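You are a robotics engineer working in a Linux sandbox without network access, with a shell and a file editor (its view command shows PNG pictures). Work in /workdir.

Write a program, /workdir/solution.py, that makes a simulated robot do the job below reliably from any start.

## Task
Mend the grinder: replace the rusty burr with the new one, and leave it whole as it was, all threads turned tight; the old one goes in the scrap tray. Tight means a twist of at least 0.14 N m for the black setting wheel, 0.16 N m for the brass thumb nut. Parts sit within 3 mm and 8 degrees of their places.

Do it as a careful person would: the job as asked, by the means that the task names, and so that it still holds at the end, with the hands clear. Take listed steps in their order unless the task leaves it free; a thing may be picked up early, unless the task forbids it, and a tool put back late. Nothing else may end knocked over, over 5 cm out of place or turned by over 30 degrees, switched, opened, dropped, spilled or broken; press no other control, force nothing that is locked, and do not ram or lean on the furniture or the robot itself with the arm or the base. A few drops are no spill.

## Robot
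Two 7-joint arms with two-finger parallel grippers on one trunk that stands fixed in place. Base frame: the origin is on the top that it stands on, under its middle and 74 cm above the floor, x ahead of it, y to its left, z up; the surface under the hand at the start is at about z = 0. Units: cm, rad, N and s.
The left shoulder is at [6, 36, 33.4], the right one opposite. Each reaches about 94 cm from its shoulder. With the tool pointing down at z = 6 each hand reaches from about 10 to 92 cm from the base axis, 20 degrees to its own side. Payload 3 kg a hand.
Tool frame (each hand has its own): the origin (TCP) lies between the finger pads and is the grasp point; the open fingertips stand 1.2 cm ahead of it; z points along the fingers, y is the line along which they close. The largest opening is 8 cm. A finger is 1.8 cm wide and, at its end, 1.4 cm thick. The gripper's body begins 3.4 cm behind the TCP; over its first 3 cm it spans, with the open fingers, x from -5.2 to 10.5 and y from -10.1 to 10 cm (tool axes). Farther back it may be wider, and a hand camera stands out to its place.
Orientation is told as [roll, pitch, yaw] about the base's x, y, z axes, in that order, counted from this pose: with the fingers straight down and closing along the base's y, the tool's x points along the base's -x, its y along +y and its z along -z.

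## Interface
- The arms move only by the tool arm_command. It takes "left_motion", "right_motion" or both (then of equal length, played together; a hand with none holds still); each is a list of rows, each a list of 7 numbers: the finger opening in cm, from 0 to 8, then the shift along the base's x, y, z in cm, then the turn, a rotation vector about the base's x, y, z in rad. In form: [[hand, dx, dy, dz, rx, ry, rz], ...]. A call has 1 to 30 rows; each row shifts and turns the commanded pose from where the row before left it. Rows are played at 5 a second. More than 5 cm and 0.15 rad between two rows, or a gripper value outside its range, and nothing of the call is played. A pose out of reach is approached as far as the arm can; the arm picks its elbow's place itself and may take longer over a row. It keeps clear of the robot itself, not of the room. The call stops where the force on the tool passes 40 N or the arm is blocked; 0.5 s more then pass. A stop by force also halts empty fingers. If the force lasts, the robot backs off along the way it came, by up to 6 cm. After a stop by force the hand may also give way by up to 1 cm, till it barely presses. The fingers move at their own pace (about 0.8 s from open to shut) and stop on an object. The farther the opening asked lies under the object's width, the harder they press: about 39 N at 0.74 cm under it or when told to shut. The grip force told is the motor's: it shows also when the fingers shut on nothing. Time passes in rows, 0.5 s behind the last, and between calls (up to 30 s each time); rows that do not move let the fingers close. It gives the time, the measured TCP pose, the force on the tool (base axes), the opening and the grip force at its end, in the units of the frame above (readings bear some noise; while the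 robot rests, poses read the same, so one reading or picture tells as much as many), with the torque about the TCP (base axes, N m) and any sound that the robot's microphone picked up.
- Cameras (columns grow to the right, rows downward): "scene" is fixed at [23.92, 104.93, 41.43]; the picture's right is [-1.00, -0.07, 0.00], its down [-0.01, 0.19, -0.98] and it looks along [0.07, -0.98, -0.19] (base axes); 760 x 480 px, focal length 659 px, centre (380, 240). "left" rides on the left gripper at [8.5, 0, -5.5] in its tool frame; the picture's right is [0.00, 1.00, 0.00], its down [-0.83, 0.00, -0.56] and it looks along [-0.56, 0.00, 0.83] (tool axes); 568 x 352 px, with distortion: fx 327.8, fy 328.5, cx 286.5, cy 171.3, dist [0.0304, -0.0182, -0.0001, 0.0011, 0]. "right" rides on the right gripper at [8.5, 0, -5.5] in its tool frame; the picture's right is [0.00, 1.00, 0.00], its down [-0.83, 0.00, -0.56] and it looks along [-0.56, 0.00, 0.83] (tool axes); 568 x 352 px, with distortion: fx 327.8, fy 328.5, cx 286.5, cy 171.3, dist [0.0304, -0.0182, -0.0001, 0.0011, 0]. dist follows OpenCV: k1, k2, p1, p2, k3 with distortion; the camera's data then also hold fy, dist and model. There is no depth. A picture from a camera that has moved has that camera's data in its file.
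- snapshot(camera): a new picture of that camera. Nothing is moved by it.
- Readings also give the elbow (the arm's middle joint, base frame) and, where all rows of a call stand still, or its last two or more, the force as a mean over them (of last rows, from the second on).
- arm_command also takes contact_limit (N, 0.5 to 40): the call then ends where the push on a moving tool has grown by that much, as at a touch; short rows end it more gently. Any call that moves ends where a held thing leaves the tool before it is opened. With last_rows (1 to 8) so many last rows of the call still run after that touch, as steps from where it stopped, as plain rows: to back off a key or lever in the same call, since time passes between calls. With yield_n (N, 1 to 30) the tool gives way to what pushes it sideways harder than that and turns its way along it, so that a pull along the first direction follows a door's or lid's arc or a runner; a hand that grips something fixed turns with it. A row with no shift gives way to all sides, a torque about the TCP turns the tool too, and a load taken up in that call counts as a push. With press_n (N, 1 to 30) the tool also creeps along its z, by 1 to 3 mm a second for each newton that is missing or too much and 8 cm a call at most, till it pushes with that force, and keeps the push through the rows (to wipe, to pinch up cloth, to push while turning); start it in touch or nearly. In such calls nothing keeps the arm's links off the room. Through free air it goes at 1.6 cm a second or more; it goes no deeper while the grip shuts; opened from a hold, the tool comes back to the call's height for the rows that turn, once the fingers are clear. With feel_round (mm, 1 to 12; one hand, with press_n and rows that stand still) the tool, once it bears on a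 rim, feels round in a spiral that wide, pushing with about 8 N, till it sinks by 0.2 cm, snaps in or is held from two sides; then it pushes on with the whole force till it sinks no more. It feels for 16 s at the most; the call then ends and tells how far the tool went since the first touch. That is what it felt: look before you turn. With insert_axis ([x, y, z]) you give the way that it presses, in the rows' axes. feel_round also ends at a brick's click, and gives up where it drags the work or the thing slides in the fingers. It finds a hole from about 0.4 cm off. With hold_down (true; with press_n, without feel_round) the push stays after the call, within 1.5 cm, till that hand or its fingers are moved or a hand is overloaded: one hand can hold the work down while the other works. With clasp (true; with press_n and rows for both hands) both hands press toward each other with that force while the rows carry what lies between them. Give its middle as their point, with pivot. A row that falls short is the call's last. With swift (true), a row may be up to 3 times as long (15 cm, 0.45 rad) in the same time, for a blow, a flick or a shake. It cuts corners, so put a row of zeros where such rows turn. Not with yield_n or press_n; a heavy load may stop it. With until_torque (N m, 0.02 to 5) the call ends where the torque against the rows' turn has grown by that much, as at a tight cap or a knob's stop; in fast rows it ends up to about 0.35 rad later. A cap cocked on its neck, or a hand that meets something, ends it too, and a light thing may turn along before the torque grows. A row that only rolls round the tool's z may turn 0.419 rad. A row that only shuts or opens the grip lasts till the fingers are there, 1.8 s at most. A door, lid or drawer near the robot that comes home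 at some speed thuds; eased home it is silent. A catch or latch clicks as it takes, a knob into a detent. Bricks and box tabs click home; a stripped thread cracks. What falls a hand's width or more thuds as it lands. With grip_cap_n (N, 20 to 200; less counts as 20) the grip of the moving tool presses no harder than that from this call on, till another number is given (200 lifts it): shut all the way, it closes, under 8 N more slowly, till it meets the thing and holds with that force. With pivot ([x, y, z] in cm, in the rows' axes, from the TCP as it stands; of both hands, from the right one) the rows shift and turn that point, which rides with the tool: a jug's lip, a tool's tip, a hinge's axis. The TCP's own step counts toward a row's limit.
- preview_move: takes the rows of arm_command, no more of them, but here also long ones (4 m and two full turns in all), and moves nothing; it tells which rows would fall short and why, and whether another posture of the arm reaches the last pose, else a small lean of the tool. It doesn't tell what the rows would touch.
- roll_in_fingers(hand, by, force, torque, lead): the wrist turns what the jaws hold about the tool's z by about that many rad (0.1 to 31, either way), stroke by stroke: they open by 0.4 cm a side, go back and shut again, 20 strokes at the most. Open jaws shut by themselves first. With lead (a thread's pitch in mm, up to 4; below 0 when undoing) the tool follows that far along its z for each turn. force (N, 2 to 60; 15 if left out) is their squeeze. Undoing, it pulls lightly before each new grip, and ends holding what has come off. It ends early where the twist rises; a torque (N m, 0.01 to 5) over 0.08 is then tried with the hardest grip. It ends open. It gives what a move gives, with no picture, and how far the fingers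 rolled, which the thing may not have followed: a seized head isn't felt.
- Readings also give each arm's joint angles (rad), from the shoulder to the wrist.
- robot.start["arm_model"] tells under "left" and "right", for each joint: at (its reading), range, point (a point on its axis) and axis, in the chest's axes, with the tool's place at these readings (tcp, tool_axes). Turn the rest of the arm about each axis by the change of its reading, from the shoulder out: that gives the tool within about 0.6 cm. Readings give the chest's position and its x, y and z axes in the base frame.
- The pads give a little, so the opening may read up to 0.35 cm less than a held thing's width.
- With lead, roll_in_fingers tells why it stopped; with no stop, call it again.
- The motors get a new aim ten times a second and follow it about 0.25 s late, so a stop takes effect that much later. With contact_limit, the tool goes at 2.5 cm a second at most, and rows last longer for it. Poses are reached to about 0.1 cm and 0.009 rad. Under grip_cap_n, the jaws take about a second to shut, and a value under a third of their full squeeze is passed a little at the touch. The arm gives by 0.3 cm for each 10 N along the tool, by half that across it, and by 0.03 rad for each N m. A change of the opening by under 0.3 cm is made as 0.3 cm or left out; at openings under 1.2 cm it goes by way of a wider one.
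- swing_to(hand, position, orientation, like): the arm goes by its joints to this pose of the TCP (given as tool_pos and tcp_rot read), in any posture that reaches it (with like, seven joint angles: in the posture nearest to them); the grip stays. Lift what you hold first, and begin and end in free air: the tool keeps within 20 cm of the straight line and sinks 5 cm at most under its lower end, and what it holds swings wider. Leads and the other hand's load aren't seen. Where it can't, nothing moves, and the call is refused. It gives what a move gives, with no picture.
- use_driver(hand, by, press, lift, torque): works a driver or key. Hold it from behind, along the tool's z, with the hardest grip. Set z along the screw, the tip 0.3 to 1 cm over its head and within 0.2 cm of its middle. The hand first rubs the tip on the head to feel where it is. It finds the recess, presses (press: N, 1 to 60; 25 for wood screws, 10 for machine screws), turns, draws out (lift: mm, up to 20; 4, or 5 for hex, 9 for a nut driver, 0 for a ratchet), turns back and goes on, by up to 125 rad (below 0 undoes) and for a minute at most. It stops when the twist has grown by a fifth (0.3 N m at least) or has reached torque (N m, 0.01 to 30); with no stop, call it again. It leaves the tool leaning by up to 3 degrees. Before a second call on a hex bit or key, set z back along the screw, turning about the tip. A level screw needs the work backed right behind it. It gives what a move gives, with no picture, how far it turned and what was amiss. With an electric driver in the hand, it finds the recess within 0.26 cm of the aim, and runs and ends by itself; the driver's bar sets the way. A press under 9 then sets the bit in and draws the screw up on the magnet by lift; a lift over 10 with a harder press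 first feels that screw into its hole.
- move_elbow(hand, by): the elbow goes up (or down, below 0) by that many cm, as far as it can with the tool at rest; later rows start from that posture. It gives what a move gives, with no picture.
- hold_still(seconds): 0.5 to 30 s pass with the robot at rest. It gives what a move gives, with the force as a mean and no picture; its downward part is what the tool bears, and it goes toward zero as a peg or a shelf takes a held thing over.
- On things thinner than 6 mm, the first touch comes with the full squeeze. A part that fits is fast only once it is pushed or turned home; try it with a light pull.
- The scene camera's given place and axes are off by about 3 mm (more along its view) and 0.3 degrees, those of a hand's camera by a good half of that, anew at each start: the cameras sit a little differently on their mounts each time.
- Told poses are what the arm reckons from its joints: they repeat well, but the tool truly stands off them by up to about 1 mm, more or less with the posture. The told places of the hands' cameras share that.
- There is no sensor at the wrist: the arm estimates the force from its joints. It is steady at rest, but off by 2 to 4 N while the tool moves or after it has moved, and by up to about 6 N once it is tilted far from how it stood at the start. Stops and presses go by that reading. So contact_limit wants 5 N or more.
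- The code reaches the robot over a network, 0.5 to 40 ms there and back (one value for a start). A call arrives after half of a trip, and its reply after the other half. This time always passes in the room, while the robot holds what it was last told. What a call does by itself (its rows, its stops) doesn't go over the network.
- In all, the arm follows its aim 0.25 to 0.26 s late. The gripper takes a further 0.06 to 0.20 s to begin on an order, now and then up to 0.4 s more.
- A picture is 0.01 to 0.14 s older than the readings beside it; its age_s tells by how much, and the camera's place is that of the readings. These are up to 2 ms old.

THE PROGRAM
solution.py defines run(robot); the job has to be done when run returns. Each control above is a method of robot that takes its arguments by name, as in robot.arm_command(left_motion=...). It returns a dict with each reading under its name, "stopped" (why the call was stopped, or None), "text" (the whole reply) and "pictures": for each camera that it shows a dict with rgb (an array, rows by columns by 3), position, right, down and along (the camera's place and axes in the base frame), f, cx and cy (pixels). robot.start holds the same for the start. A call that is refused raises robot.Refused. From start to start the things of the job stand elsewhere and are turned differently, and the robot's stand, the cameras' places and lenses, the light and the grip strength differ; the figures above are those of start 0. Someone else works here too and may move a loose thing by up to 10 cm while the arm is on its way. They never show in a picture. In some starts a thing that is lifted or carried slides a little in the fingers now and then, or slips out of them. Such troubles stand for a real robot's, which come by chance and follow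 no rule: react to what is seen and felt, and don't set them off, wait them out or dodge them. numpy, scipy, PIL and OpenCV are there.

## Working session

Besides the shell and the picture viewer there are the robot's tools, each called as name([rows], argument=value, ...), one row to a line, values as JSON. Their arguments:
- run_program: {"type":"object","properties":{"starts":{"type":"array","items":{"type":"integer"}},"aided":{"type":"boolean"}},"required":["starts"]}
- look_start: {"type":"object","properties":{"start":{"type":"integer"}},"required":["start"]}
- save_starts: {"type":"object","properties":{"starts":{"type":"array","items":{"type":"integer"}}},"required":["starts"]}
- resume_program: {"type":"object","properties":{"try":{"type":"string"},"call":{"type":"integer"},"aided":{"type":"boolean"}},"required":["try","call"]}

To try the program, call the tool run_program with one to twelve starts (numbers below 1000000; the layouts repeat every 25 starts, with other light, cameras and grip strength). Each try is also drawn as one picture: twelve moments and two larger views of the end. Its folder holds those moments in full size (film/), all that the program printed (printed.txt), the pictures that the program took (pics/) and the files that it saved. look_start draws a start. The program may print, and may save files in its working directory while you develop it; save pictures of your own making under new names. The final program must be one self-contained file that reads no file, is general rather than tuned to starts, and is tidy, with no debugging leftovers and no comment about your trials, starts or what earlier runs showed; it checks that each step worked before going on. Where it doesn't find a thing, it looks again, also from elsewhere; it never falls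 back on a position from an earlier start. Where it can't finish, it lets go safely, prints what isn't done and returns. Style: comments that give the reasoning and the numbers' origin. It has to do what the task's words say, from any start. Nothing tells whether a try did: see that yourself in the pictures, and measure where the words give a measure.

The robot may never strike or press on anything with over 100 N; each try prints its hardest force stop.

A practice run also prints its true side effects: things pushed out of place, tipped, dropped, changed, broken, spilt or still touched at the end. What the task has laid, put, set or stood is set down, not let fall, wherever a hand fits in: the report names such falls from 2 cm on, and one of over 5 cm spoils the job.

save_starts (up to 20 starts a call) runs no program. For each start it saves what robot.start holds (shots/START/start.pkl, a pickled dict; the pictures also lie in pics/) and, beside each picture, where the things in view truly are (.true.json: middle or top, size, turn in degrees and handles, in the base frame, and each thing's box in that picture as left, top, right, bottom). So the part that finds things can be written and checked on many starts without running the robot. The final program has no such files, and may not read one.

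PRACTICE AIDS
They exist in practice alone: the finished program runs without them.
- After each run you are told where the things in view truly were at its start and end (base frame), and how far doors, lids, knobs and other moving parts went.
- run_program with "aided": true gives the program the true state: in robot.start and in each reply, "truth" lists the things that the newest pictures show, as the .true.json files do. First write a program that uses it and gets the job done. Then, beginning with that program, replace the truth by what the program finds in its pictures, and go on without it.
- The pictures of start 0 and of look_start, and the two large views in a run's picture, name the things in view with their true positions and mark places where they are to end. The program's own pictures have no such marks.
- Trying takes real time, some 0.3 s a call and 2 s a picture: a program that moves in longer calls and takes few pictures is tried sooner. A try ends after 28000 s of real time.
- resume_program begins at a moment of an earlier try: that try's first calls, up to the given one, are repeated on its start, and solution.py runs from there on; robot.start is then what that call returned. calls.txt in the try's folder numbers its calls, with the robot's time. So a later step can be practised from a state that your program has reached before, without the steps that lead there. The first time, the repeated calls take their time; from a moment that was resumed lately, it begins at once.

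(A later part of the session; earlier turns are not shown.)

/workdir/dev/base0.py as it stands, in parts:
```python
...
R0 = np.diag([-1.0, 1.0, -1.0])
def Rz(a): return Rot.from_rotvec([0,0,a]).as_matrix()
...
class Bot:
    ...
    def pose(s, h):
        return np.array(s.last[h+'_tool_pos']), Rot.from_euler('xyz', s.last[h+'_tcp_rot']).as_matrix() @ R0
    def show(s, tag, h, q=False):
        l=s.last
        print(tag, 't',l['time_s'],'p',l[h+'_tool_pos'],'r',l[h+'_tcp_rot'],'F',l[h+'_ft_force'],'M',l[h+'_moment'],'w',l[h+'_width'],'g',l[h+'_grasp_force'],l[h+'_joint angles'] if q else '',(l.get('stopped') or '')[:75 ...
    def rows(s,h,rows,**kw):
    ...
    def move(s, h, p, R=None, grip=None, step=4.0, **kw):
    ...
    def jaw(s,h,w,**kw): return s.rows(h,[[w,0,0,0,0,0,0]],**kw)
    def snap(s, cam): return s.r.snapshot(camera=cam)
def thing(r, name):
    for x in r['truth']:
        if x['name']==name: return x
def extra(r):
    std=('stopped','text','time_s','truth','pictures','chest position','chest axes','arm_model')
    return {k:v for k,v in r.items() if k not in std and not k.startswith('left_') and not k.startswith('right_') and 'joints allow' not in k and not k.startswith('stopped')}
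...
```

View /workdir/v/m1.png

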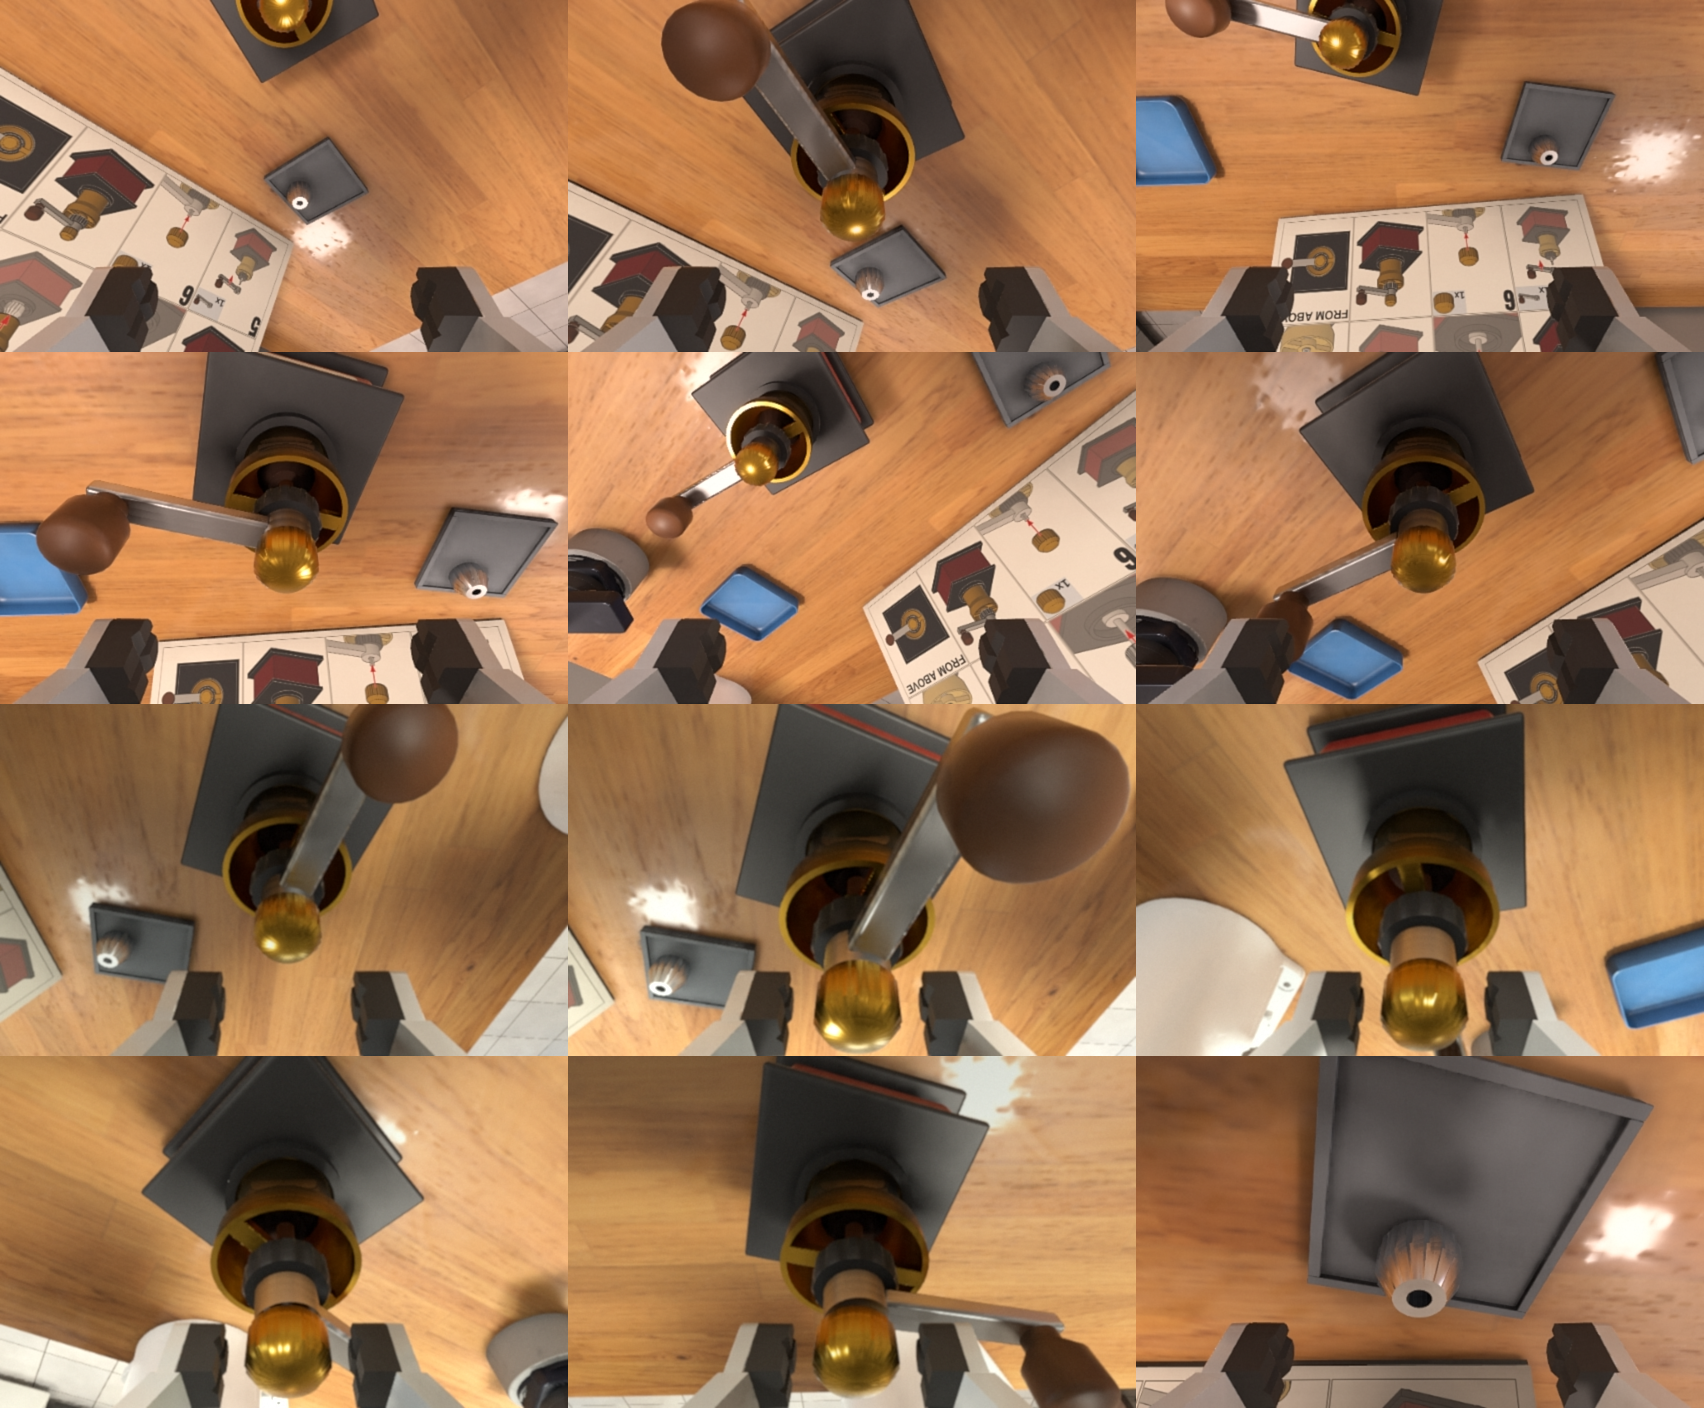

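View /workdir/v/m2.png

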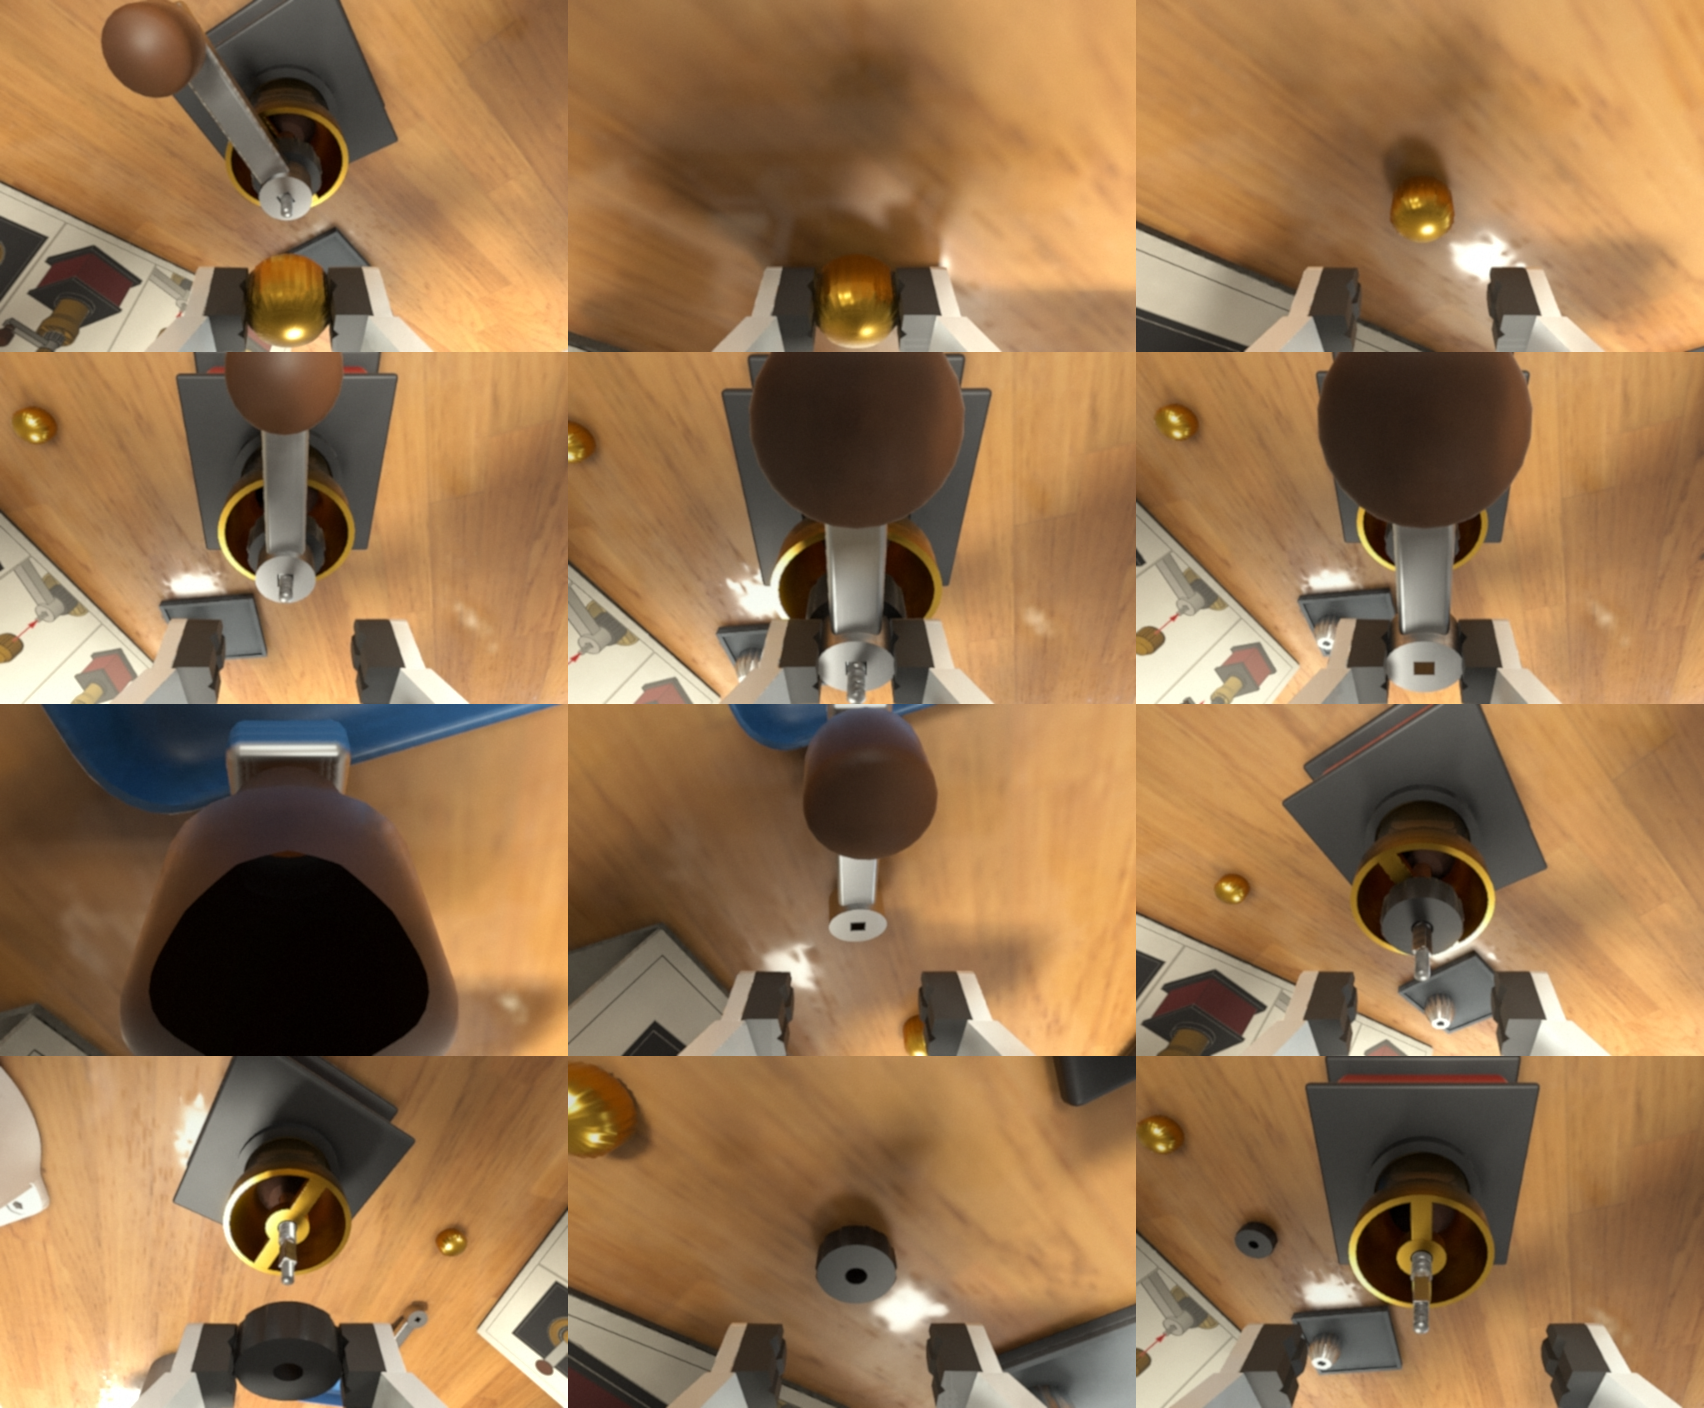

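```bash
cd /workdir && df -h . | tail -1; du -sh runs; cat dev/e9.py | head -60; grep -h "T crank" runs/0{07,08,11}_start0/printed.txt | head -12; ls runs/013_start1
```

```text
/dev/vda        252G  1.6G   80G   2% /
133M	runs
def pick(b,h,name,z,R,w):
    for k in range(3):
        c=np.array(thing(b.snap(h),name)['centre'])
        b.move(h,[c[0],c[1],z+7],R,grip=w)
        t=thing(b.snap(h),name); c2=np.array(t['centre']); print('pick',name,c,c2)
        if np.linalg.norm(c2-c)<0.3: break
    b.move(h,[c[0],c[1],z],step=1); b.jaw(h,0,grip_cap_n=30); b.show('shut',h)
def run(robot):
    b=Bot(robot); h='right'
    g=np.array([27.8,21.3,0]); Z=np.array([0,0,1.0])
    b.jaw(h,5); b.up(h,14); 
    R=Rz(np.radians(30))@R0
    b.move(h,[28,15,28],Rz(2.3)@R0); b.move(h,[28,6,26],R,grip=7.5); pick(b,h,'brass hopper',6.45,R,7.5)
    b.up(h,19); b.move(h,g+24.5*Z); tr(b.snap(h),'brass hopper')
    b.move(h,g+13.2*Z,step=0.5,contact_limit=6); b.show('in',h); tr(b.snap(h),'brass hopper','grinder body')
    b.jaw(h,7.5); b.up(h,10)
    b.move(h,[42,13,24],grip=4.5); pick(b,h,'black setting wheel',1.3,R,4.5); b.up(h,22)
    b.move(h,g+19*Z,Rz(2.0)@R0); b.move(h,g+19*Z,Rz(4.18)@R0)
    b.move(h,g+14*Z,step=0.3,contact_limit=6); b.show('in',h); tr(b.snap(h),'black setting wheel')
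    n=10; a=0.418
    for k in range(6):
        if k: b.jaw(h,0)
        b.rows(h,[[0,0,0,-0.01*(i%5>0),0,0,-a] for i in range(n)])
        b.rows(h,[[4.0,0,0,0,0,0,0]]+[[4.0,0,0,0,0,0,a]]*n)
    b.move(h,g+14.4*Z)
    b.jaw(h,0); b.show('shut',h); tr(b.snap(h),'black setting wheel','grinder body')
    for k in range(12):
        b.rows(h,[[0,0,0,0,0,0,-0.1]]*2+[[0,0,0,0,0,0,0]]*3); b.show('t',h)
        r=b.snap(h); print('    ',[thing(r,n)['yaw'] for n in('black setting wheel','grinder body','brass hopper')])
   T crank [24.6, 19.4, 16.1] yaw -150.0 tilt 3 [13.9, 18.4]
   T crank [24.5, 19.5, 20.4] yaw -150.0 tilt 3 [18.1, 22.6]
   T crank [27.2, -4.6, 3.1] yaw -150.0 tilt 15 [0.0, 6.3]
   T crank [27.1, -4.4, 3.1] yaw -150.0 tilt 15 [0.0, 6.3]
calls.txt
film
film.png
pics
printed.txt
solution.py
```

```bash
cd /workdir && cat > dev/e12.py <<'E'
def run(robot):
    b=Bot(robot); h='right'
    g=np.array([27.8,21.3,0]); Z=np.array([0,0,1.0])
    b.move('left',[25,65,46],Rz(0.8)@R0)
    b.move(h,g+30*Z,Rz(2.0)@R0,grip=3.4); b.snap(h)
    b.move(h,g+16.8*Z,step=2); b.show('at',h); b.snap(h)
    def st(tag):
        l=b.last; t=thing(l,'brass thumb nut')
        print(tag,'yaw %.3f'%l[h+'_tcp_rot'][2],'Mz',l[h+'_moment'][2],'z',l[h+'_tool_pos'][2],'w',l[h+'_width'],'g',l[h+'_grasp_force'],'nut',t['yaw'],'body',thing(l,'grinder body')['yaw'],'crank',thing(l,'crank')['yaw'],(l['stopped'] or '')[:40],extra(l) or '')
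    def steps(tag,a,n):
        for k in range(n):
            b.rows(h,[[0,0,0,0,0,0,a]]+[[0,0,0,0,0,0,0]]*2); st(tag)
    b.jaw(h,0,grip_cap_n=20); st('shut20')
    steps('undo',0.03,10); steps('undo',0.2,2)
    steps('do',-0.2,2); steps('do',-0.04,14)
    b.jaw(h,3.4); st('open'); b.jaw(h,0,grip_cap_n=30); st('shut30')
    steps('do',-0.04,8)
    b.jaw(h,3.4); st('open'); b.jaw(h,0,grip_cap_n=200); st('shutfull')
    steps('do',-0.04,10)
    b.rows(h,[[0,0,0,0,0,0,-0.3]]*4); st('fast')
    b.jaw(h,3.4); st('open'); b.jaw(h,0); st('shutfull')
    steps('undo',0.03,10)
    print(b.last['text'][:1500])
E
cat dev/base0.py dev/e12.py > solution.py
```

```text
(no output)
```

run_program(starts=[0], aided=true)

```text
start 0: the program ran to its end; ended at 79 s after 69 calls; force stops 0; side effects: sg crank is still touched; sg nut is still touched; picture: runs/015_start0/film.png
truly, at the start (base frame, cm): grinder body middle [27.8, 21.3, 8.3], turned -150.0 degrees; new burr middle [52.1, 23.2, 1.9], turned -162.0 degrees; brass hopper middle [27.8, 21.3, 10.0], turned -150.0 degrees; crank middle [24.7, 19.5, 16.3], turned -150.0 degrees; black setting wheel middle [27.8, 21.3, 13.7], turned -150.0 degrees; brass thumb nut middle [27.8, 21.3, 16.4], turned -150.0 degrees; scrap top [18.2, -8.4, 0.4], turned -134.0 degrees; spice grinder leaflet middle [56.0, 0.4, 13.3], turned -130.0 degrees; coffee maker lid middle [78.6, -11.9, 39.9], turned to -0.0 degrees (shut 0.0, open 85.0); capsule coffee maker middle [73.5, -16.9, 28.5], turned 135.0 degrees; coffee maker water tank middle [66.6, -23.9, 27.7], turned 135.0 degrees; spares board middle [51.2, 25.5, 0.5], turned -144.0 degrees
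truly, at the end (base frame, cm): grinder body middle [27.8, 21.3, 8.3], turned -150.0 degrees; new burr middle [52.1, 23.2, 1.9], turned -162.0 degrees; brass hopper middle [27.8, 21.3, 10.0], turned -150.0 degrees; crank middle [24.7, 19.5, 16.3], turned -151.0 degrees; black setting wheel middle [27.8, 21.3, 13.7], turned -150.0 degrees; brass thumb nut middle [27.8, 21.3, 16.4], turned 132.0 degrees; rusty burr middle [27.8, 21.3, 9.0], turned -150.0 degrees; scrap top [18.2, -8.4, 0.4], turned -134.0 degrees; spares board middle [51.2, 25.5, 0.5], turned -144.0 degrees; scrap tray middle [18.2, -8.4, 1.1], turned -134.0 degrees; spice grinder leaflet middle [56.0, 0.4, 13.3], turned -130.0 degrees
truly, parts that move: coffee maker lid turns from 0 (shut) to 85 (open) degrees: -0 at the start, -0 to -0 on the way, -0 at the end
2.0 body -150.0 crank -151.0  
do yaw 1.271 Mz -0.06 z 16.83 w 2.43 g 39.2 nut 170.0 body -150.0 crank -151.0  
do yaw 1.227 Mz 0.28 z 16.83 w 2.43 g 38.9 nut 168.0 body -150.0 crank -151.0  
do yaw 1.187 Mz 0.18 z 16.83 w 2.43 g 38.9 nut 166.0 body -150.0 crank -151.0  
do yaw 1.145 Mz 0.0 z 16.83 w 2.43 g 38.9 nut 164.0 body -150.0 crank -151.0  
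do yaw 1.108 Mz 0.07 z 16.83 w 2.43 g 39.2 nut 162.0 body -150.0 crank -151.0  
do yaw 1.070 Mz 0.1 z 16.82 w 2.43 g 38.8 nut 161.0 body -150.0 crank -151.0  
do yaw 1.030 Mz 0.33 z 16.82 w 2.43 g 38.9 nut 160.0 body -150.0 crank -151.0  
fast yaw -0.174 Mz 0.11 z 16.82 w 2.43 g 38.6 nut 130.0 body -150.0 crank -151.0  
open yaw -0.183 Mz -0.2 z 16.81 w 3.42 g 0.0 nut 130.0 body -150.0 crank -151.0  
shutfull yaw -0.185 Mz -0.2 z 16.81 w 2.43 g 38.7 nut 130.0 body -150.0 crank -151.0  
undo yaw -0.161 Mz -0.45 z 16.81 w 2.43 g 39.0 nut 131.0 body -150.0 crank -151.0  
undo yaw -0.127 Mz -0.37 z 16.81 w 2.43 g 38.3 nut 131.0 body -150.0 crank -151.0  
undo yaw -0.098 Mz -0.24 z 16.81 w 2.43 g 38.5 nut 131.0 body -150.0 crank -151.0  
undo yaw -0.068 Mz -0.17 z 16.81 w 2.43 g 39.3 nut 131.0 body -150.0 crank -151.0  
undo yaw -0.039 Mz -0.33 z 16.81 w 2.43 g 39.1 nut 131.0 body -150.0 crank -151.0  
undo yaw -0.010 Mz -0.44 z 16.81 w 2.43 g 38.7 nut 131.0 body -150.0 crank -151.0  
undo yaw 0.021 Mz -0.4 z 16.81 w 2.43 g 39.8 nut 131.0 body -150.0 crank -151.0  
undo yaw 0.050 Mz -0.39 z 16.81 w 2.43 g 39.0 nut 131.0 body -150.0 crank -151.0  
undo yaw 0.082 Mz -0.23 z 16.81 w 2.43 g 39.4 nut 131.0 body -150.0 crank -151.0  
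undo yaw 0.115 Mz -0.15 z 16.81 w 2.39 g 39.2 nut 132.0 body -150.0 crank -151.0  
time_s: 79.3
left_tool_pos: [24.95, 65.02, 45.98]
left_tcp_rot: [0.0, 0.0, 0.799]
left_ft_force: [1.8, 0.8, -1.5]
left_mean force: [1.91, 0.87, -1.49]
left_moment: [0.11, 0.14, 0.19]
left_width: 8.02
left_grasp_force: 0.0
left_joint angles: [-0.744, -0.688, -0.183, 2.367, -0.115, 1.454, -0.072]
left_elbow: [-5.19, 27.82, 62.99]
right_tool_pos: [27.82, 21.28, 16.81]
right_tcp_rot: [0.002, 0.0, 0.115]
right_ft_force: [-1.2, -0.8, 0.0]
right_mean force: [-0.76, -0.38, -0.07]
right_moment: [0.07, 0.16, -0.15]
right_width: 2.39
right_grasp_force: 39.2
right_joint angles: [1.171, 0.398, 0.037, 1.976, -0.021, 0.768, 1.107]
right_elbow: [13.4, -17.61, 59.29]
right joints allow a turn about the tool's z of: [1.047, -5.236]
chest position: [0.01, 0.01, 33.4]
chest axes: [[1.0, 0.0, 0.0], [0.0, 1.0, 0.0], [0.0, 0.0, 1.0]]
```

```bash
cd /workdir && cut -c1-120 runs/015_start0/printed.txt | head -62
```

```text
at t 7.3 p [27.82, 21.3, 16.84] r [-0.002, 0.0, 1.997] F [0.5, -0.4, 0.7] M [0.16, 0.15, -0.03] w 3.46 g 0.0   
shut20 yaw 1.997 Mz -0.01 z 16.82 w 2.43 g 18.1 nut -150.0 body -150.0 crank -150.0  
undo yaw 2.025 Mz -0.09 z 16.82 w 2.43 g 18.0 nut -149.0 body -150.0 crank -150.0  
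undo yaw 2.054 Mz -0.26 z 16.82 w 2.43 g 18.1 nut -147.0 body -150.0 crank -150.0  
undo yaw 2.087 Mz -0.19 z 16.82 w 2.43 g 17.6 nut -145.0 body -150.0 crank -150.0  
undo yaw 2.115 Mz -0.11 z 16.82 w 2.43 g 18.3 nut -144.0 body -150.0 crank -150.0  
undo yaw 2.143 Mz -0.14 z 16.82 w 2.43 g 18.0 nut -142.0 body -150.0 crank -150.0  
undo yaw 2.178 Mz -0.14 z 16.82 w 2.43 g 18.2 nut -140.0 body -150.0 crank -150.0  
undo yaw 2.206 Mz -0.1 z 16.82 w 2.43 g 18.1 nut -139.0 body -150.0 crank -150.0  
undo yaw 2.236 Mz -0.15 z 16.82 w 2.43 g 18.2 nut -137.0 body -150.0 crank -150.0  
undo yaw 2.265 Mz -0.23 z 16.82 w 2.43 g 18.4 nut -135.0 body -150.0 crank -150.0  
undo yaw 2.295 Mz -0.1 z 16.82 w 2.43 g 18.3 nut -134.0 body -150.0 crank -150.0  
undo yaw 2.499 Mz -0.01 z 16.82 w 2.43 g 18.0 nut -122.0 body -150.0 crank -150.0  
undo yaw 2.698 Mz -0.01 z 16.83 w 2.43 g 18.7 nut -111.0 body -150.0 crank -150.0  
do yaw 2.499 Mz -0.11 z 16.82 w 2.43 g 18.3 nut -122.0 body -150.0 crank -150.0  
do yaw 2.299 Mz -0.09 z 16.82 w 2.43 g 18.1 nut -133.0 body -150.0 crank -150.0  
do yaw 2.264 Mz 0.07 z 16.82 w 2.43 g 18.9 nut -135.0 body -150.0 crank -150.0  
do yaw 2.220 Mz 0.06 z 16.82 w 2.43 g 18.5 nut -138.0 body -150.0 crank -150.0  
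do yaw 2.182 Mz -0.06 z 16.82 w 2.43 g 18.1 nut -140.0 body -150.0 crank -150.0  
do yaw 2.143 Mz -0.09 z 16.82 w 2.43 g 18.5 nut -142.0 body -150.0 crank -150.0  
do yaw 2.101 Mz 0.13 z 16.82 w 2.43 g 18.1 nut -145.0 body -150.0 crank -150.0  
do yaw 2.060 Mz 0.16 z 16.82 w 2.43 g 18.6 nut -147.0 body -150.0 crank -150.0  
do yaw 2.019 Mz 0.0 z 16.81 w 2.43 g 17.9 nut -149.0 body -150.0 crank -150.0  
do yaw 1.985 Mz -0.02 z 16.81 w 2.43 g 17.9 nut -150.0 body -150.0 crank -150.0  
do yaw 1.944 Mz -0.04 z 16.81 w 2.43 g 18.6 nut -153.0 body -150.0 crank -150.0  
do yaw 1.906 Mz 0.19 z 16.81 w 2.43 g 18.9 nut -155.0 body -150.0 crank -150.0  
do yaw 1.864 Mz -0.05 z 16.81 w 2.43 g 17.7 nut -157.0 body -150.0 crank -150.0  
do yaw 1.824 Mz -0.05 z 16.81 w 2.43 g 18.0 nut -159.0 body -150.0 crank -150.0  
do yaw 1.780 Mz 0.2 z 16.81 w 2.43 g 18.3 nut -162.0 body -150.0 crank -151.0  
do yaw 1.742 Mz 0.14 z 16.81 w 2.43 g 18.7 nut -164.0 body -150.0 crank -151.0  
open yaw 1.742 Mz 0.0 z 16.8 w 3.46 g 0.0 nut -164.0 body -150.0 crank -150.0  
shut30 yaw 1.742 Mz -0.02 z 16.8 w 2.43 g 27.1 nut -164.0 body -150.0 crank -150.0  
do yaw 1.705 Mz 0.03 z 16.8 w 2.43 g 27.2 nut -166.0 body -150.0 crank -151.0  
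do yaw 1.663 Mz -0.04 z 16.8 w 2.43 g 27.5 nut -168.0 body -150.0 crank -151.0  
do yaw 1.625 Mz 0.0 z 16.8 w 2.43 g 26.8 nut -171.0 body -150.0 crank -151.0  
do yaw 1.585 Mz 0.13 z 16.8 w 2.43 g 26.9 nut -173.0 body -150.0 crank -151.0  
do yaw 1.548 Mz 0.17 z 16.8 w 2.43 g 26.8 nut -175.0 body -150.0 crank -151.0  
do yaw 1.506 Mz 0.16 z 16.8 w 2.43 g 26.9 nut -177.0 body -150.0 crank -151.0  
do yaw 1.466 Mz 0.19 z 16.8 w 2.43 g 27.3 nut -180.0 body -150.0 crank -151.0  
do yaw 1.428 Mz 0.15 z 16.8 w 2.43 g 27.4 nut 178.0 body -150.0 crank -151.0  
open yaw 1.417 Mz 0.01 z 16.79 w 3.46 g 0.2 nut 178.0 body -150.0 crank -151.0  
shutfull yaw 1.419 Mz 0.01 z 16.83 w 2.43 g 38.6 nut 178.0 body -150.0 crank -151.0  
do yaw 1.390 Mz 0.12 z 16.83 w 2.43 g 39.1 nut 176.0 body -150.0 crank -151.0  
do yaw 1.349 Mz 0.0 z 16.83 w 2.43 g 39.7 nut 174.0 body -150.0 crank -151.0  
do yaw 1.305 Mz 0.15 z 16.83 w 2.43 g 39.2 nut 172.0 body -150.0 crank -151.0  
do yaw 1.271 Mz -0.06 z 16.83 w 2.43 g 39.2 nut 170.0 body -150.0 crank -151.0  
do yaw 1.227 Mz 0.28 z 16.83 w 2.43 g 38.9 nut 168.0 body -150.0 crank -151.0  
do yaw 1.187 Mz 0.18 z 16.83 w 2.43 g 38.9 nut 166.0 body -150.0 crank -151.0  
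do yaw 1.145 Mz 0.0 z 16.83 w 2.43 g 38.9 nut 164.0 body -150.0 crank -151.0  
do yaw 1.108 Mz 0.07 z 16.83 w 2.43 g 39.2 nut 162.0 body -150.0 crank -151.0  
do yaw 1.070 Mz 0.1 z 16.82 w 2.43 g 38.8 nut 161.0 body -150.0 crank -151.0  
do yaw 1.030 Mz 0.33 z 16.82 w 2.43 g 38.9 nut 160.0 body -150.0 crank -151.0  
fast yaw -0.174 Mz 0.11 z 16.82 w 2.43 g 38.6 nut 130.0 body -150.0 crank -151.0  
open yaw -0.183 Mz -0.2 z 16.81 w 3.42 g 0.0 nut 130.0 body -150.0 crank -151.0  
shutfull yaw -0.185 Mz -0.2 z 16.81 w 2.43 g 38.7 nut 130.0 body -150.0 crank -151.0  
undo yaw -0.161 Mz -0.45 z 16.81 w 2.43 g 39.0 nut 131.0 body -150.0 crank -151.0  
undo yaw -0.127 Mz -0.37 z 16.81 w 2.43 g 38.3 nut 131.0 body -150.0 crank -151.0  
undo yaw -0.098 Mz -0.24 z 16.81 w 2.43 g 38.5 nut 131.0 body -150.0 crank -151.0  
undo yaw -0.068 Mz -0.17 z 16.81 w 2.43 g 39.3 nut 131.0 body -150.0 crank -151.0  
undo yaw -0.039 Mz -0.33 z 16.81 w 2.43 g 39.1 nut 131.0 body -150.0 crank -151.0  
undo yaw -0.010 Mz -0.44 z 16.81 w 2.43 g 38.7 nut 131.0 body -150.0 crank -151.0  
undo yaw 0.021 Mz -0.4 z 16.81 w 2.43 g 39.8 nut 131.0 body -150.0 crank -151.0  
```

```bash
cd /workdir && head -12 runs/015_start0/calls.txt | cut -c1-150
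cat > dev/e13.py <<'E'
def run(robot):
    b=Bot(robot); h='right'
    b.snap(h)
    def mz(n,s=0.5):
        v=[]
        for i in range(n):
            b.last=robot.hold_still(seconds=s); v.append(b.last[h+'_moment'][2])
        return np.array(v)
    print('short',mz(12)); print('long',mz(6,3)); print([k for k in b.last if k.startswith(h)])
    v=[]
    for i in range(8):
        b.rows(h,[[3.4,0,0,0,0,0,0]]*5); v.append(b.last[h+'_moment'][2])
    print('rows',v)
    def st(tag):
        m=mz(10); l=b.last; t=thing(l,'brass thumb nut')
        print(tag,'yaw %.3f'%l[h+'_tcp_rot'][2],'Mz %.3f sd %.3f'%(m.mean(),m.std()),'z',l[h+'_tool_pos'][2],'g',l[h+'_grasp_force'],'nut',t['yaw'],'body',thing(l,'grinder body')['yaw'],extra(l) or '')
    b.jaw(h,0,grip_cap_n=200); st('shut')
    b.rows(h,[[0,0,0,0,0,0,0.05]]*2); st('undo')
    b.rows(h,[[0,0,0,0,0,0,0.2]]*5); st('undo')
    b.jaw(h,3.4); st('open'); b.jaw(h,0)
    for k in range(12):
        b.rows(h,[[0,0,0,0,0,0,-0.075]]*4); st('do')
        if k%3==2: b.jaw(h,3.4); st('  open'); b.jaw(h,0)
E
cat dev/base0.py dev/e13.py > solution.py
```

```text
1 1.8 s arm_command
2 5.3 s arm_command
3 5.3 s snapshot
4 7.3 s arm_command
5 7.3 s snapshot
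6 8.8 s arm_command
7 9.9 s arm_command
8 11.1 s arm_command
9 12.2 s arm_command
10 13.3 s arm_command
11 14.4 s arm_command
12 15.6 s arm_command
```

resume_program(try="015_start0", call=4, aided=true)

```text
start 0: the program ran to its end; ended at 287 s after 252 calls; force stops 0; side effects: sg nut is still touched; picture: runs/016_start0/film.png
truly, at the start (base frame, cm): grinder body middle [27.8, 21.3, 8.3], turned -150.0 degrees; new burr middle [52.1, 23.2, 1.9], turned -162.0 degrees; brass hopper middle [27.8, 21.3, 10.0], turned -150.0 degrees; crank middle [24.7, 19.5, 16.3], turned -150.0 degrees; black setting wheel middle [27.8, 21.3, 13.7], turned -150.0 degrees; brass thumb nut middle [27.8, 21.3, 16.4], turned -150.0 degrees; scrap top [18.2, -8.4, 0.4], turned -134.0 degrees; spice grinder leaflet middle [56.0, 0.4, 13.3], turned -130.0 degrees; coffee maker lid middle [78.6, -11.9, 39.9], turned to -0.0 degrees (shut 0.0, open 85.0); capsule coffee maker middle [73.5, -16.9, 28.5], turned 135.0 degrees; coffee maker water tank middle [66.6, -23.9, 27.7], turned 135.0 degrees; spares board middle [51.2, 25.5, 0.5], turned -144.0 degrees
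truly, at the end (base frame, cm): grinder body middle [27.8, 21.3, 8.3], turned -150.0 degrees; new burr middle [52.1, 23.2, 1.9], turned -162.0 degrees; brass hopper middle [27.8, 21.3, 10.0], turned -150.0 degrees; crank middle [24.6, 19.6, 16.3], turned -152.0 degrees; black setting wheel middle [27.8, 21.3, 13.7], turned -150.0 degrees; brass thumb nut middle [27.8, 21.3, 16.4], turned 129.0 degrees; rusty burr middle [27.8, 21.3, 9.0], turned -150.0 degrees; scrap top [18.2, -8.4, 0.4], turned -134.0 degrees; spares board middle [51.2, 25.5, 0.5], turned -144.0 degrees; scrap tray middle [18.2, -8.4, 1.1], turned -134.0 degrees; spice grinder leaflet middle [56.0, 0.4, 13.3], turned -130.0 degrees
truly, parts that move: coffee maker lid turns from 0 (shut) to 85 (open) degrees: -0 at the start, -0 to -0 on the way, -0 at the end
short [-0.04 -0.03 -0.03 -0.04 -0.03 -0.04 -0.03 -0.03 -0.03 -0.04 -0.03 -0.03]
long [-0.04 -0.04 -0.04 -0.04 -0.05 -0.05]
['right_tool_pos', 'right_tcp_rot', 'right_ft_force', 'right_mean force', 'right_moment', 'right_width', 'right_grasp_force', 'right_joint angles', 'right_elbow']
rows [-0.05, -0.04, -0.06, -0.05, -0.04, -0.05, -0.05, -0.05]
shut yaw 1.996 Mz -0.005 sd 0.013 z 16.8 g 39.5 nut -150.0 body -150.0 
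undo yaw 2.096 Mz -0.226 sd 0.010 z 16.81 g 39.2 nut -145.0 body -150.0 
undo yaw 3.098 Mz 0.056 sd 0.008 z 16.82 g 39.3 nut -87.0 body -150.0 
open yaw 3.098 Mz 0.048 sd 0.006 z 16.82 g 0.0 nut -87.0 body -150.0 
do yaw 2.798 Mz -0.033 sd 0.008 z 16.81 g 39.9 nut -105.0 body -150.0 
do yaw 2.501 Mz -0.053 sd 0.016 z 16.81 g 39.2 nut -122.0 body -150.0 
do yaw 2.203 Mz -0.068 sd 0.012 z 16.81 g 39.4 nut -137.0 body -150.0 
  open yaw 2.197 Mz -0.092 sd 0.004 z 16.8 g 0.1 nut -137.0 body -150.0 
do yaw 1.899 Mz -0.014 sd 0.016 z 16.8 g 38.7 nut -154.0 body -150.0 
do yaw 1.602 Mz -0.069 sd 0.018 z 16.79 g 39.4 nut -171.0 body -150.0 
do yaw 1.300 Mz 0.112 sd 0.033 z 16.79 g 39.1 nut 171.0 body -150.0 
  open yaw 1.300 Mz 0.037 sd 0.005 z 16.79 g 0.0 nut 171.0 body -150.0 
do yaw 0.997 Mz -0.166 sd 0.034 z 16.8 g 39.1 nut 171.0 body -150.0 
do yaw 0.696 Mz 0.046 sd 0.081 z 16.8 g 38.9 nut 164.0 body -150.0 
do yaw 0.398 Mz -0.093 sd 0.046 z 16.8 g 39.3 nut 164.0 body -150.0 
  open yaw 0.398 Mz -0.150 sd 0.004 z 16.8 g 0.1 nut 164.0 body -150.0 
do yaw 0.098 Mz -0.147 sd 0.025 z 16.79 g 38.8 nut 163.0 body -150.0 
do yaw -0.199 Mz -0.086 sd 0.045 z 16.79 g 39.2 nut 146.0 body -150.0 
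do yaw -0.502 Mz -0.002 sd 0.039 z 16.78 g 39.1 nut 129.0 body -150.0 
  open yaw -0.502 Mz -0.121 sd 0.003 z 16.78 g 0.0 nut 129.0 body -150.0
```

```bash
cd /workdir && head -8 runs/016_start0/printed.txt | cut -c1-330
```

```text
short [-0.04 -0.03 -0.03 -0.04 -0.03 -0.04 -0.03 -0.03 -0.03 -0.04 -0.03 -0.03]
long [-0.04 -0.04 -0.04 -0.04 -0.05 -0.05]
['right_tool_pos', 'right_tcp_rot', 'right_ft_force', 'right_mean force', 'right_moment', 'right_width', 'right_grasp_force', 'right_joint angles', 'right_elbow']
rows [-0.05, -0.04, -0.06, -0.05, -0.04, -0.05, -0.05, -0.05]
shut yaw 1.996 Mz -0.005 sd 0.013 z 16.8 g 39.5 nut -150.0 body -150.0 
undo yaw 2.096 Mz -0.226 sd 0.010 z 16.81 g 39.2 nut -145.0 body -150.0 
undo yaw 3.098 Mz 0.056 sd 0.008 z 16.82 g 39.3 nut -87.0 body -150.0 
open yaw 3.098 Mz 0.048 sd 0.006 z 16.82 g 0.0 nut -87.0 body -150.0 
```

```bash
cd /workdir && cat > dev/e14.py <<'E'
def run(robot):
    b=Bot(robot); h='right'
    b.snap(h)
    def st(tag):
        l=b.last; t=thing(l,'brass thumb nut')
        print(tag,'t',l['time_s'],'yaw %.3f'%l[h+'_tcp_rot'][2],'Mz',l[h+'_moment'][2],'z',l[h+'_tool_pos'][2],'w',l[h+'_width'],'nut',t['yaw'],'body',thing(l,'grinder body')['yaw'],l['stopped'],extra(l) or '')
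    b.jaw(h,0,grip_cap_n=200)
    b.rows(h,[[0,0,0,0,0,0,0.2]]*5); st('undo')
    b.jaw(h,3.4)
    for T in (0.1,0.16,0.2,0.25,0.3,0.4):
        b.last=robot.roll_in_fingers(hand=h,by=-3.0,force=30,torque=T,lead=0.8); st('roll %.2f'%T)
        b.cmd[h]=b.pose(h)
    print(b.last['text'][-500:])
E
cat dev/base0.py dev/e14.py > solution.py
```

```text
(no output)
```

resume_program(try="015_start0", call=4, aided=true)

```text
start 0: the program ran to its end; ended at 139 s after 10 calls; force stops 0; side effects: none; picture: runs/017_start0/film.png
truly, at the start (base frame, cm): grinder body middle [27.8, 21.3, 8.3], turned -150.0 degrees; new burr middle [52.1, 23.2, 1.9], turned -162.0 degrees; brass hopper middle [27.8, 21.3, 10.0], turned -150.0 degrees; crank middle [24.7, 19.5, 16.3], turned -150.0 degrees; black setting wheel middle [27.8, 21.3, 13.7], turned -150.0 degrees; brass thumb nut middle [27.8, 21.3, 16.4], turned -150.0 degrees; scrap top [18.2, -8.4, 0.4], turned -134.0 degrees; spice grinder leaflet middle [56.0, 0.4, 13.3], turned -130.0 degrees; coffee maker lid middle [78.6, -11.9, 39.9], turned to -0.0 degrees (shut 0.0, open 85.0); capsule coffee maker middle [73.5, -16.9, 28.5], turned 135.0 degrees; coffee maker water tank middle [66.6, -23.9, 27.7], turned 135.0 degrees; spares board middle [51.2, 25.5, 0.5], turned -144.0 degrees
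truly, at the end (base frame, cm): grinder body middle [27.8, 21.3, 8.3], turned -150.0 degrees; new burr middle [52.1, 23.2, 1.9], turned -162.0 degrees; brass hopper middle [27.8, 21.3, 10.0], turned -150.0 degrees; crank middle [24.6, 19.4, 16.1], turned -150.0 degrees; black setting wheel middle [27.8, 21.3, 13.7], turned -150.0 degrees; brass thumb nut middle [27.8, 21.3, 16.7], turned -142.0 degrees; rusty burr middle [27.8, 21.3, 9.0], turned -150.0 degrees; scrap top [18.2, -8.4, 0.4], turned -134.0 degrees; spares board middle [51.2, 25.5, 0.5], turned -144.0 degrees; scrap tray middle [18.2, -8.4, 1.1], turned -134.0 degrees; spice grinder leaflet middle [56.0, 0.4, 13.3], turned -130.0 degrees
truly, parts that move: coffee maker lid turns from 0 (shut) to 85 (open) degrees: -0 at the start, -0 to -0 on the way, -0 at the end
undo t 9.9 yaw 3.002 Mz 0.09 z 16.82 w 2.43 nut -93.0 body -150.0 None 
roll 0.10 t 27.5 yaw -2.374 Mz 0.05 z 16.87 w 3.84 nut 79.0 body -150.0 None {'fingers rolled': -3.002, 'strokes': 3}
roll 0.16 t 43.9 yaw -1.468 Mz -0.05 z 16.91 w 3.84 nut -110.0 body -150.0 None {'fingers rolled': -3.002, 'strokes': 2}
roll 0.20 t 67.7 yaw -1.602 Mz -0.07 z 16.95 w 3.84 nut 62.0 body -150.0 None {'fingers rolled': -3.002, 'strokes': 3}
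roll 0.25 t 91.9 yaw -1.733 Mz 0.02 z 16.96 w 3.84 nut -125.0 body -150.0 None {'fingers rolled': -3.002, 'strokes': 3}
roll 0.30 t 114.9 yaw -1.871 Mz -0.03 z 16.99 w 3.84 nut 46.0 body -150.0 None {'fingers rolled': -3.002, 'strokes': 3}
roll 0.40 t 138.5 yaw -2.000 Mz -0.07 z 17.03 w 3.84 nut -142.0 body -150.0 None {'fingers rolled': -3.002, 'strokes': 3}
 -0.072]
left_elbow: [-5.19, 27.8, 63.0]
right_tool_pos: [27.8, 21.25, 17.03]
right_tcp_rot: [0.021, -0.014, -2.0]
right_ft_force: [0.5, -0.2, -0.6]
right_mean force: [0.44, -0.15, -0.59]
right_moment: [0.03, 0.03, -0.07]
right_width: 3.84
right_grasp_force: 0.1
right_joint angles: [0.384, 0.614, 0.908, 1.929, -0.632, 0.927, -2.67]
right_elbow: [24.3, -21.6, 56.31]
chest position: [0.01, 0.01, 33.4]
chest axes: [[1.0, 0.0, 0.0], [0.0, 1.0, 0.0], [0.0, 0.0, 1.0]]
fingers rolled: -3.002
strokes: 3
```

```bash
cd /workdir && head -4 runs/017_start0/printed.txt | cut -c1-400
```

```text
undo t 9.9 yaw 3.002 Mz 0.09 z 16.82 w 2.43 nut -93.0 body -150.0 None 
roll 0.10 t 27.5 yaw -2.374 Mz 0.05 z 16.87 w 3.84 nut 79.0 body -150.0 None {'fingers rolled': -3.002, 'strokes': 3}
roll 0.16 t 43.9 yaw -1.468 Mz -0.05 z 16.91 w 3.84 nut -110.0 body -150.0 None {'fingers rolled': -3.002, 'strokes': 2}
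roll 0.20 t 67.7 yaw -1.602 Mz -0.07 z 16.95 w 3.84 nut 62.0 body -150.0 None {'fingers rolled': -3.002, 'strokes': 3}
```

```bash
cd /workdir && sed -i 's/by=-3.0/by=3.0/' dev/e14.py && cat dev/base0.py dev/e14.py > solution.py
```

```text
(no output)
```

resume_program(try="015_start0", call=4, aided=true)

```text
start 0: the program ran to its end; ended at 129 s after 10 calls; force stops 0; side effects: none; picture: runs/018_start0/film.png
truly, at the start (base frame, cm): grinder body middle [27.8, 21.3, 8.3], turned -150.0 degrees; new burr middle [52.1, 23.2, 1.9], turned -162.0 degrees; brass hopper middle [27.8, 21.3, 10.0], turned -150.0 degrees; crank middle [24.7, 19.5, 16.3], turned -150.0 degrees; black setting wheel middle [27.8, 21.3, 13.7], turned -150.0 degrees; brass thumb nut middle [27.8, 21.3, 16.4], turned -150.0 degrees; scrap top [18.2, -8.4, 0.4], turned -134.0 degrees; spice grinder leaflet middle [56.0, 0.4, 13.3], turned -130.0 degrees; coffee maker lid middle [78.6, -11.9, 39.9], turned to -0.0 degrees (shut 0.0, open 85.0); capsule coffee maker middle [73.5, -16.9, 28.5], turned 135.0 degrees; coffee maker water tank middle [66.6, -23.9, 27.7], turned 135.0 degrees; spares board middle [51.2, 25.5, 0.5], turned -144.0 degrees
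truly, at the end (base frame, cm): grinder body middle [27.8, 21.3, 8.3], turned -150.0 degrees; new burr middle [52.1, 23.2, 1.9], turned -162.0 degrees; brass hopper middle [27.9, 21.3, 10.0], turned -150.0 degrees; crank middle [24.4, 20.0, 16.3], turned -159.0 degrees; black setting wheel middle [27.8, 21.3, 13.7], turned -150.0 degrees; brass thumb nut middle [27.8, 21.3, 16.4], turned 140.0 degrees; rusty burr middle [27.8, 21.3, 9.0], turned -150.0 degrees; scrap top [18.2, -8.4, 0.4], turned -134.0 degrees; spares board middle [51.2, 25.5, 0.5], turned -144.0 degrees; scrap tray middle [18.2, -8.4, 1.1], turned -134.0 degrees; spice grinder leaflet middle [56.0, 0.4, 13.3], turned -130.0 degrees
truly, parts that move: coffee maker lid turns from 0 (shut) to 85 (open) degrees: -0 at the start, -0 to -0 on the way, -0 at the end
undo t 9.9 yaw 2.998 Mz 0.03 z 16.82 w 2.43 nut -93.0 body -150.0 None 
roll 0.10 t 25.2 yaw 2.876 Mz -0.11 z 16.82 w 3.84 nut -140.0 body -150.0 the twist at the wrist rose to the torque asked for {'fingers rolled': 0.663, 'strokes': 2}
roll 0.16 t 37.9 yaw 2.518 Mz -0.21 z 16.8 w 3.84 nut -158.0 body -150.0 the twist at the wrist rose to the torque asked for {'fingers rolled': 0.297, 'strokes': 2}
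roll 0.20 t 50.5 yaw 2.330 Mz -0.2 z 16.8 w 3.8 nut -168.0 body -150.0 the twist at the wrist rose to the torque asked for {'fingers rolled': 0.035, 'strokes': 2}
roll 0.25 t 64.2 yaw 1.938 Mz -0.35 z 16.78 w 3.84 nut 174.0 body -150.0 the twist at the wrist rose to the torque asked for {'fingers rolled': 0.227, 'strokes': 2}
roll 0.30 t 92.3 yaw 1.007 Mz 0.13 z 16.78 w 3.84 nut 142.0 body -150.0 None {'fingers rolled': 3.002, 'strokes': 4}
roll 0.40 t 129.4 yaw 0.879 Mz 0.01 z 16.79 w 3.8 nut 140.0 body -150.0 None {'fingers rolled': 3.002, 'strokes': 5}
4, -0.072]
left_elbow: [-5.19, 27.8, 63.0]
right_tool_pos: [27.83, 21.29, 16.79]
right_tcp_rot: [0.0, -0.005, 0.879]
right_ft_force: [-0.6, -0.1, -1.1]
right_mean force: [-0.5, -0.17, -0.74]
right_moment: [0.08, -0.01, 0.01]
right_width: 3.8
right_grasp_force: 0.1
right_joint angles: [0.89, 0.419, 0.333, 1.974, -0.194, 0.775, 0.456]
right_elbow: [16.5, -18.79, 59.1]
chest position: [0.01, 0.01, 33.4]
chest axes: [[1.0, 0.0, 0.0], [0.0, 1.0, 0.0], [0.0, 0.0, 1.0]]
fingers rolled: 3.002
strokes: 5
```

```bash
cd /workdir && head -7 runs/018_start0/printed.txt | cut -c1-500
```

```text
undo t 9.9 yaw 2.998 Mz 0.03 z 16.82 w 2.43 nut -93.0 body -150.0 None 
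roll 0.10 t 25.2 yaw 2.876 Mz -0.11 z 16.82 w 3.84 nut -140.0 body -150.0 the twist at the wrist rose to the torque asked for {'fingers rolled': 0.663, 'strokes': 2}
roll 0.16 t 37.9 yaw 2.518 Mz -0.21 z 16.8 w 3.84 nut -158.0 body -150.0 the twist at the wrist rose to the torque asked for {'fingers rolled': 0.297, 'strokes': 2}
roll 0.20 t 50.5 yaw 2.330 Mz -0.2 z 16.8 w 3.8 nut -168.0 body -150.0 the twist at the wrist rose to the torque asked for {'fingers rolled': 0.035, 'strokes': 2}
roll 0.25 t 64.2 yaw 1.938 Mz -0.35 z 16.78 w 3.84 nut 174.0 body -150.0 the twist at the wrist rose to the torque asked for {'fingers rolled': 0.227, 'strokes': 2}
roll 0.30 t 92.3 yaw 1.007 Mz 0.13 z 16.78 w 3.84 nut 142.0 body -150.0 None {'fingers rolled': 3.002, 'strokes': 4}
roll 0.40 t 129.4 yaw 0.879 Mz 0.01 z 16.79 w 3.8 nut 140.0 body -150.0 None {'fingers rolled': 3.002, 'strokes': 5}
```

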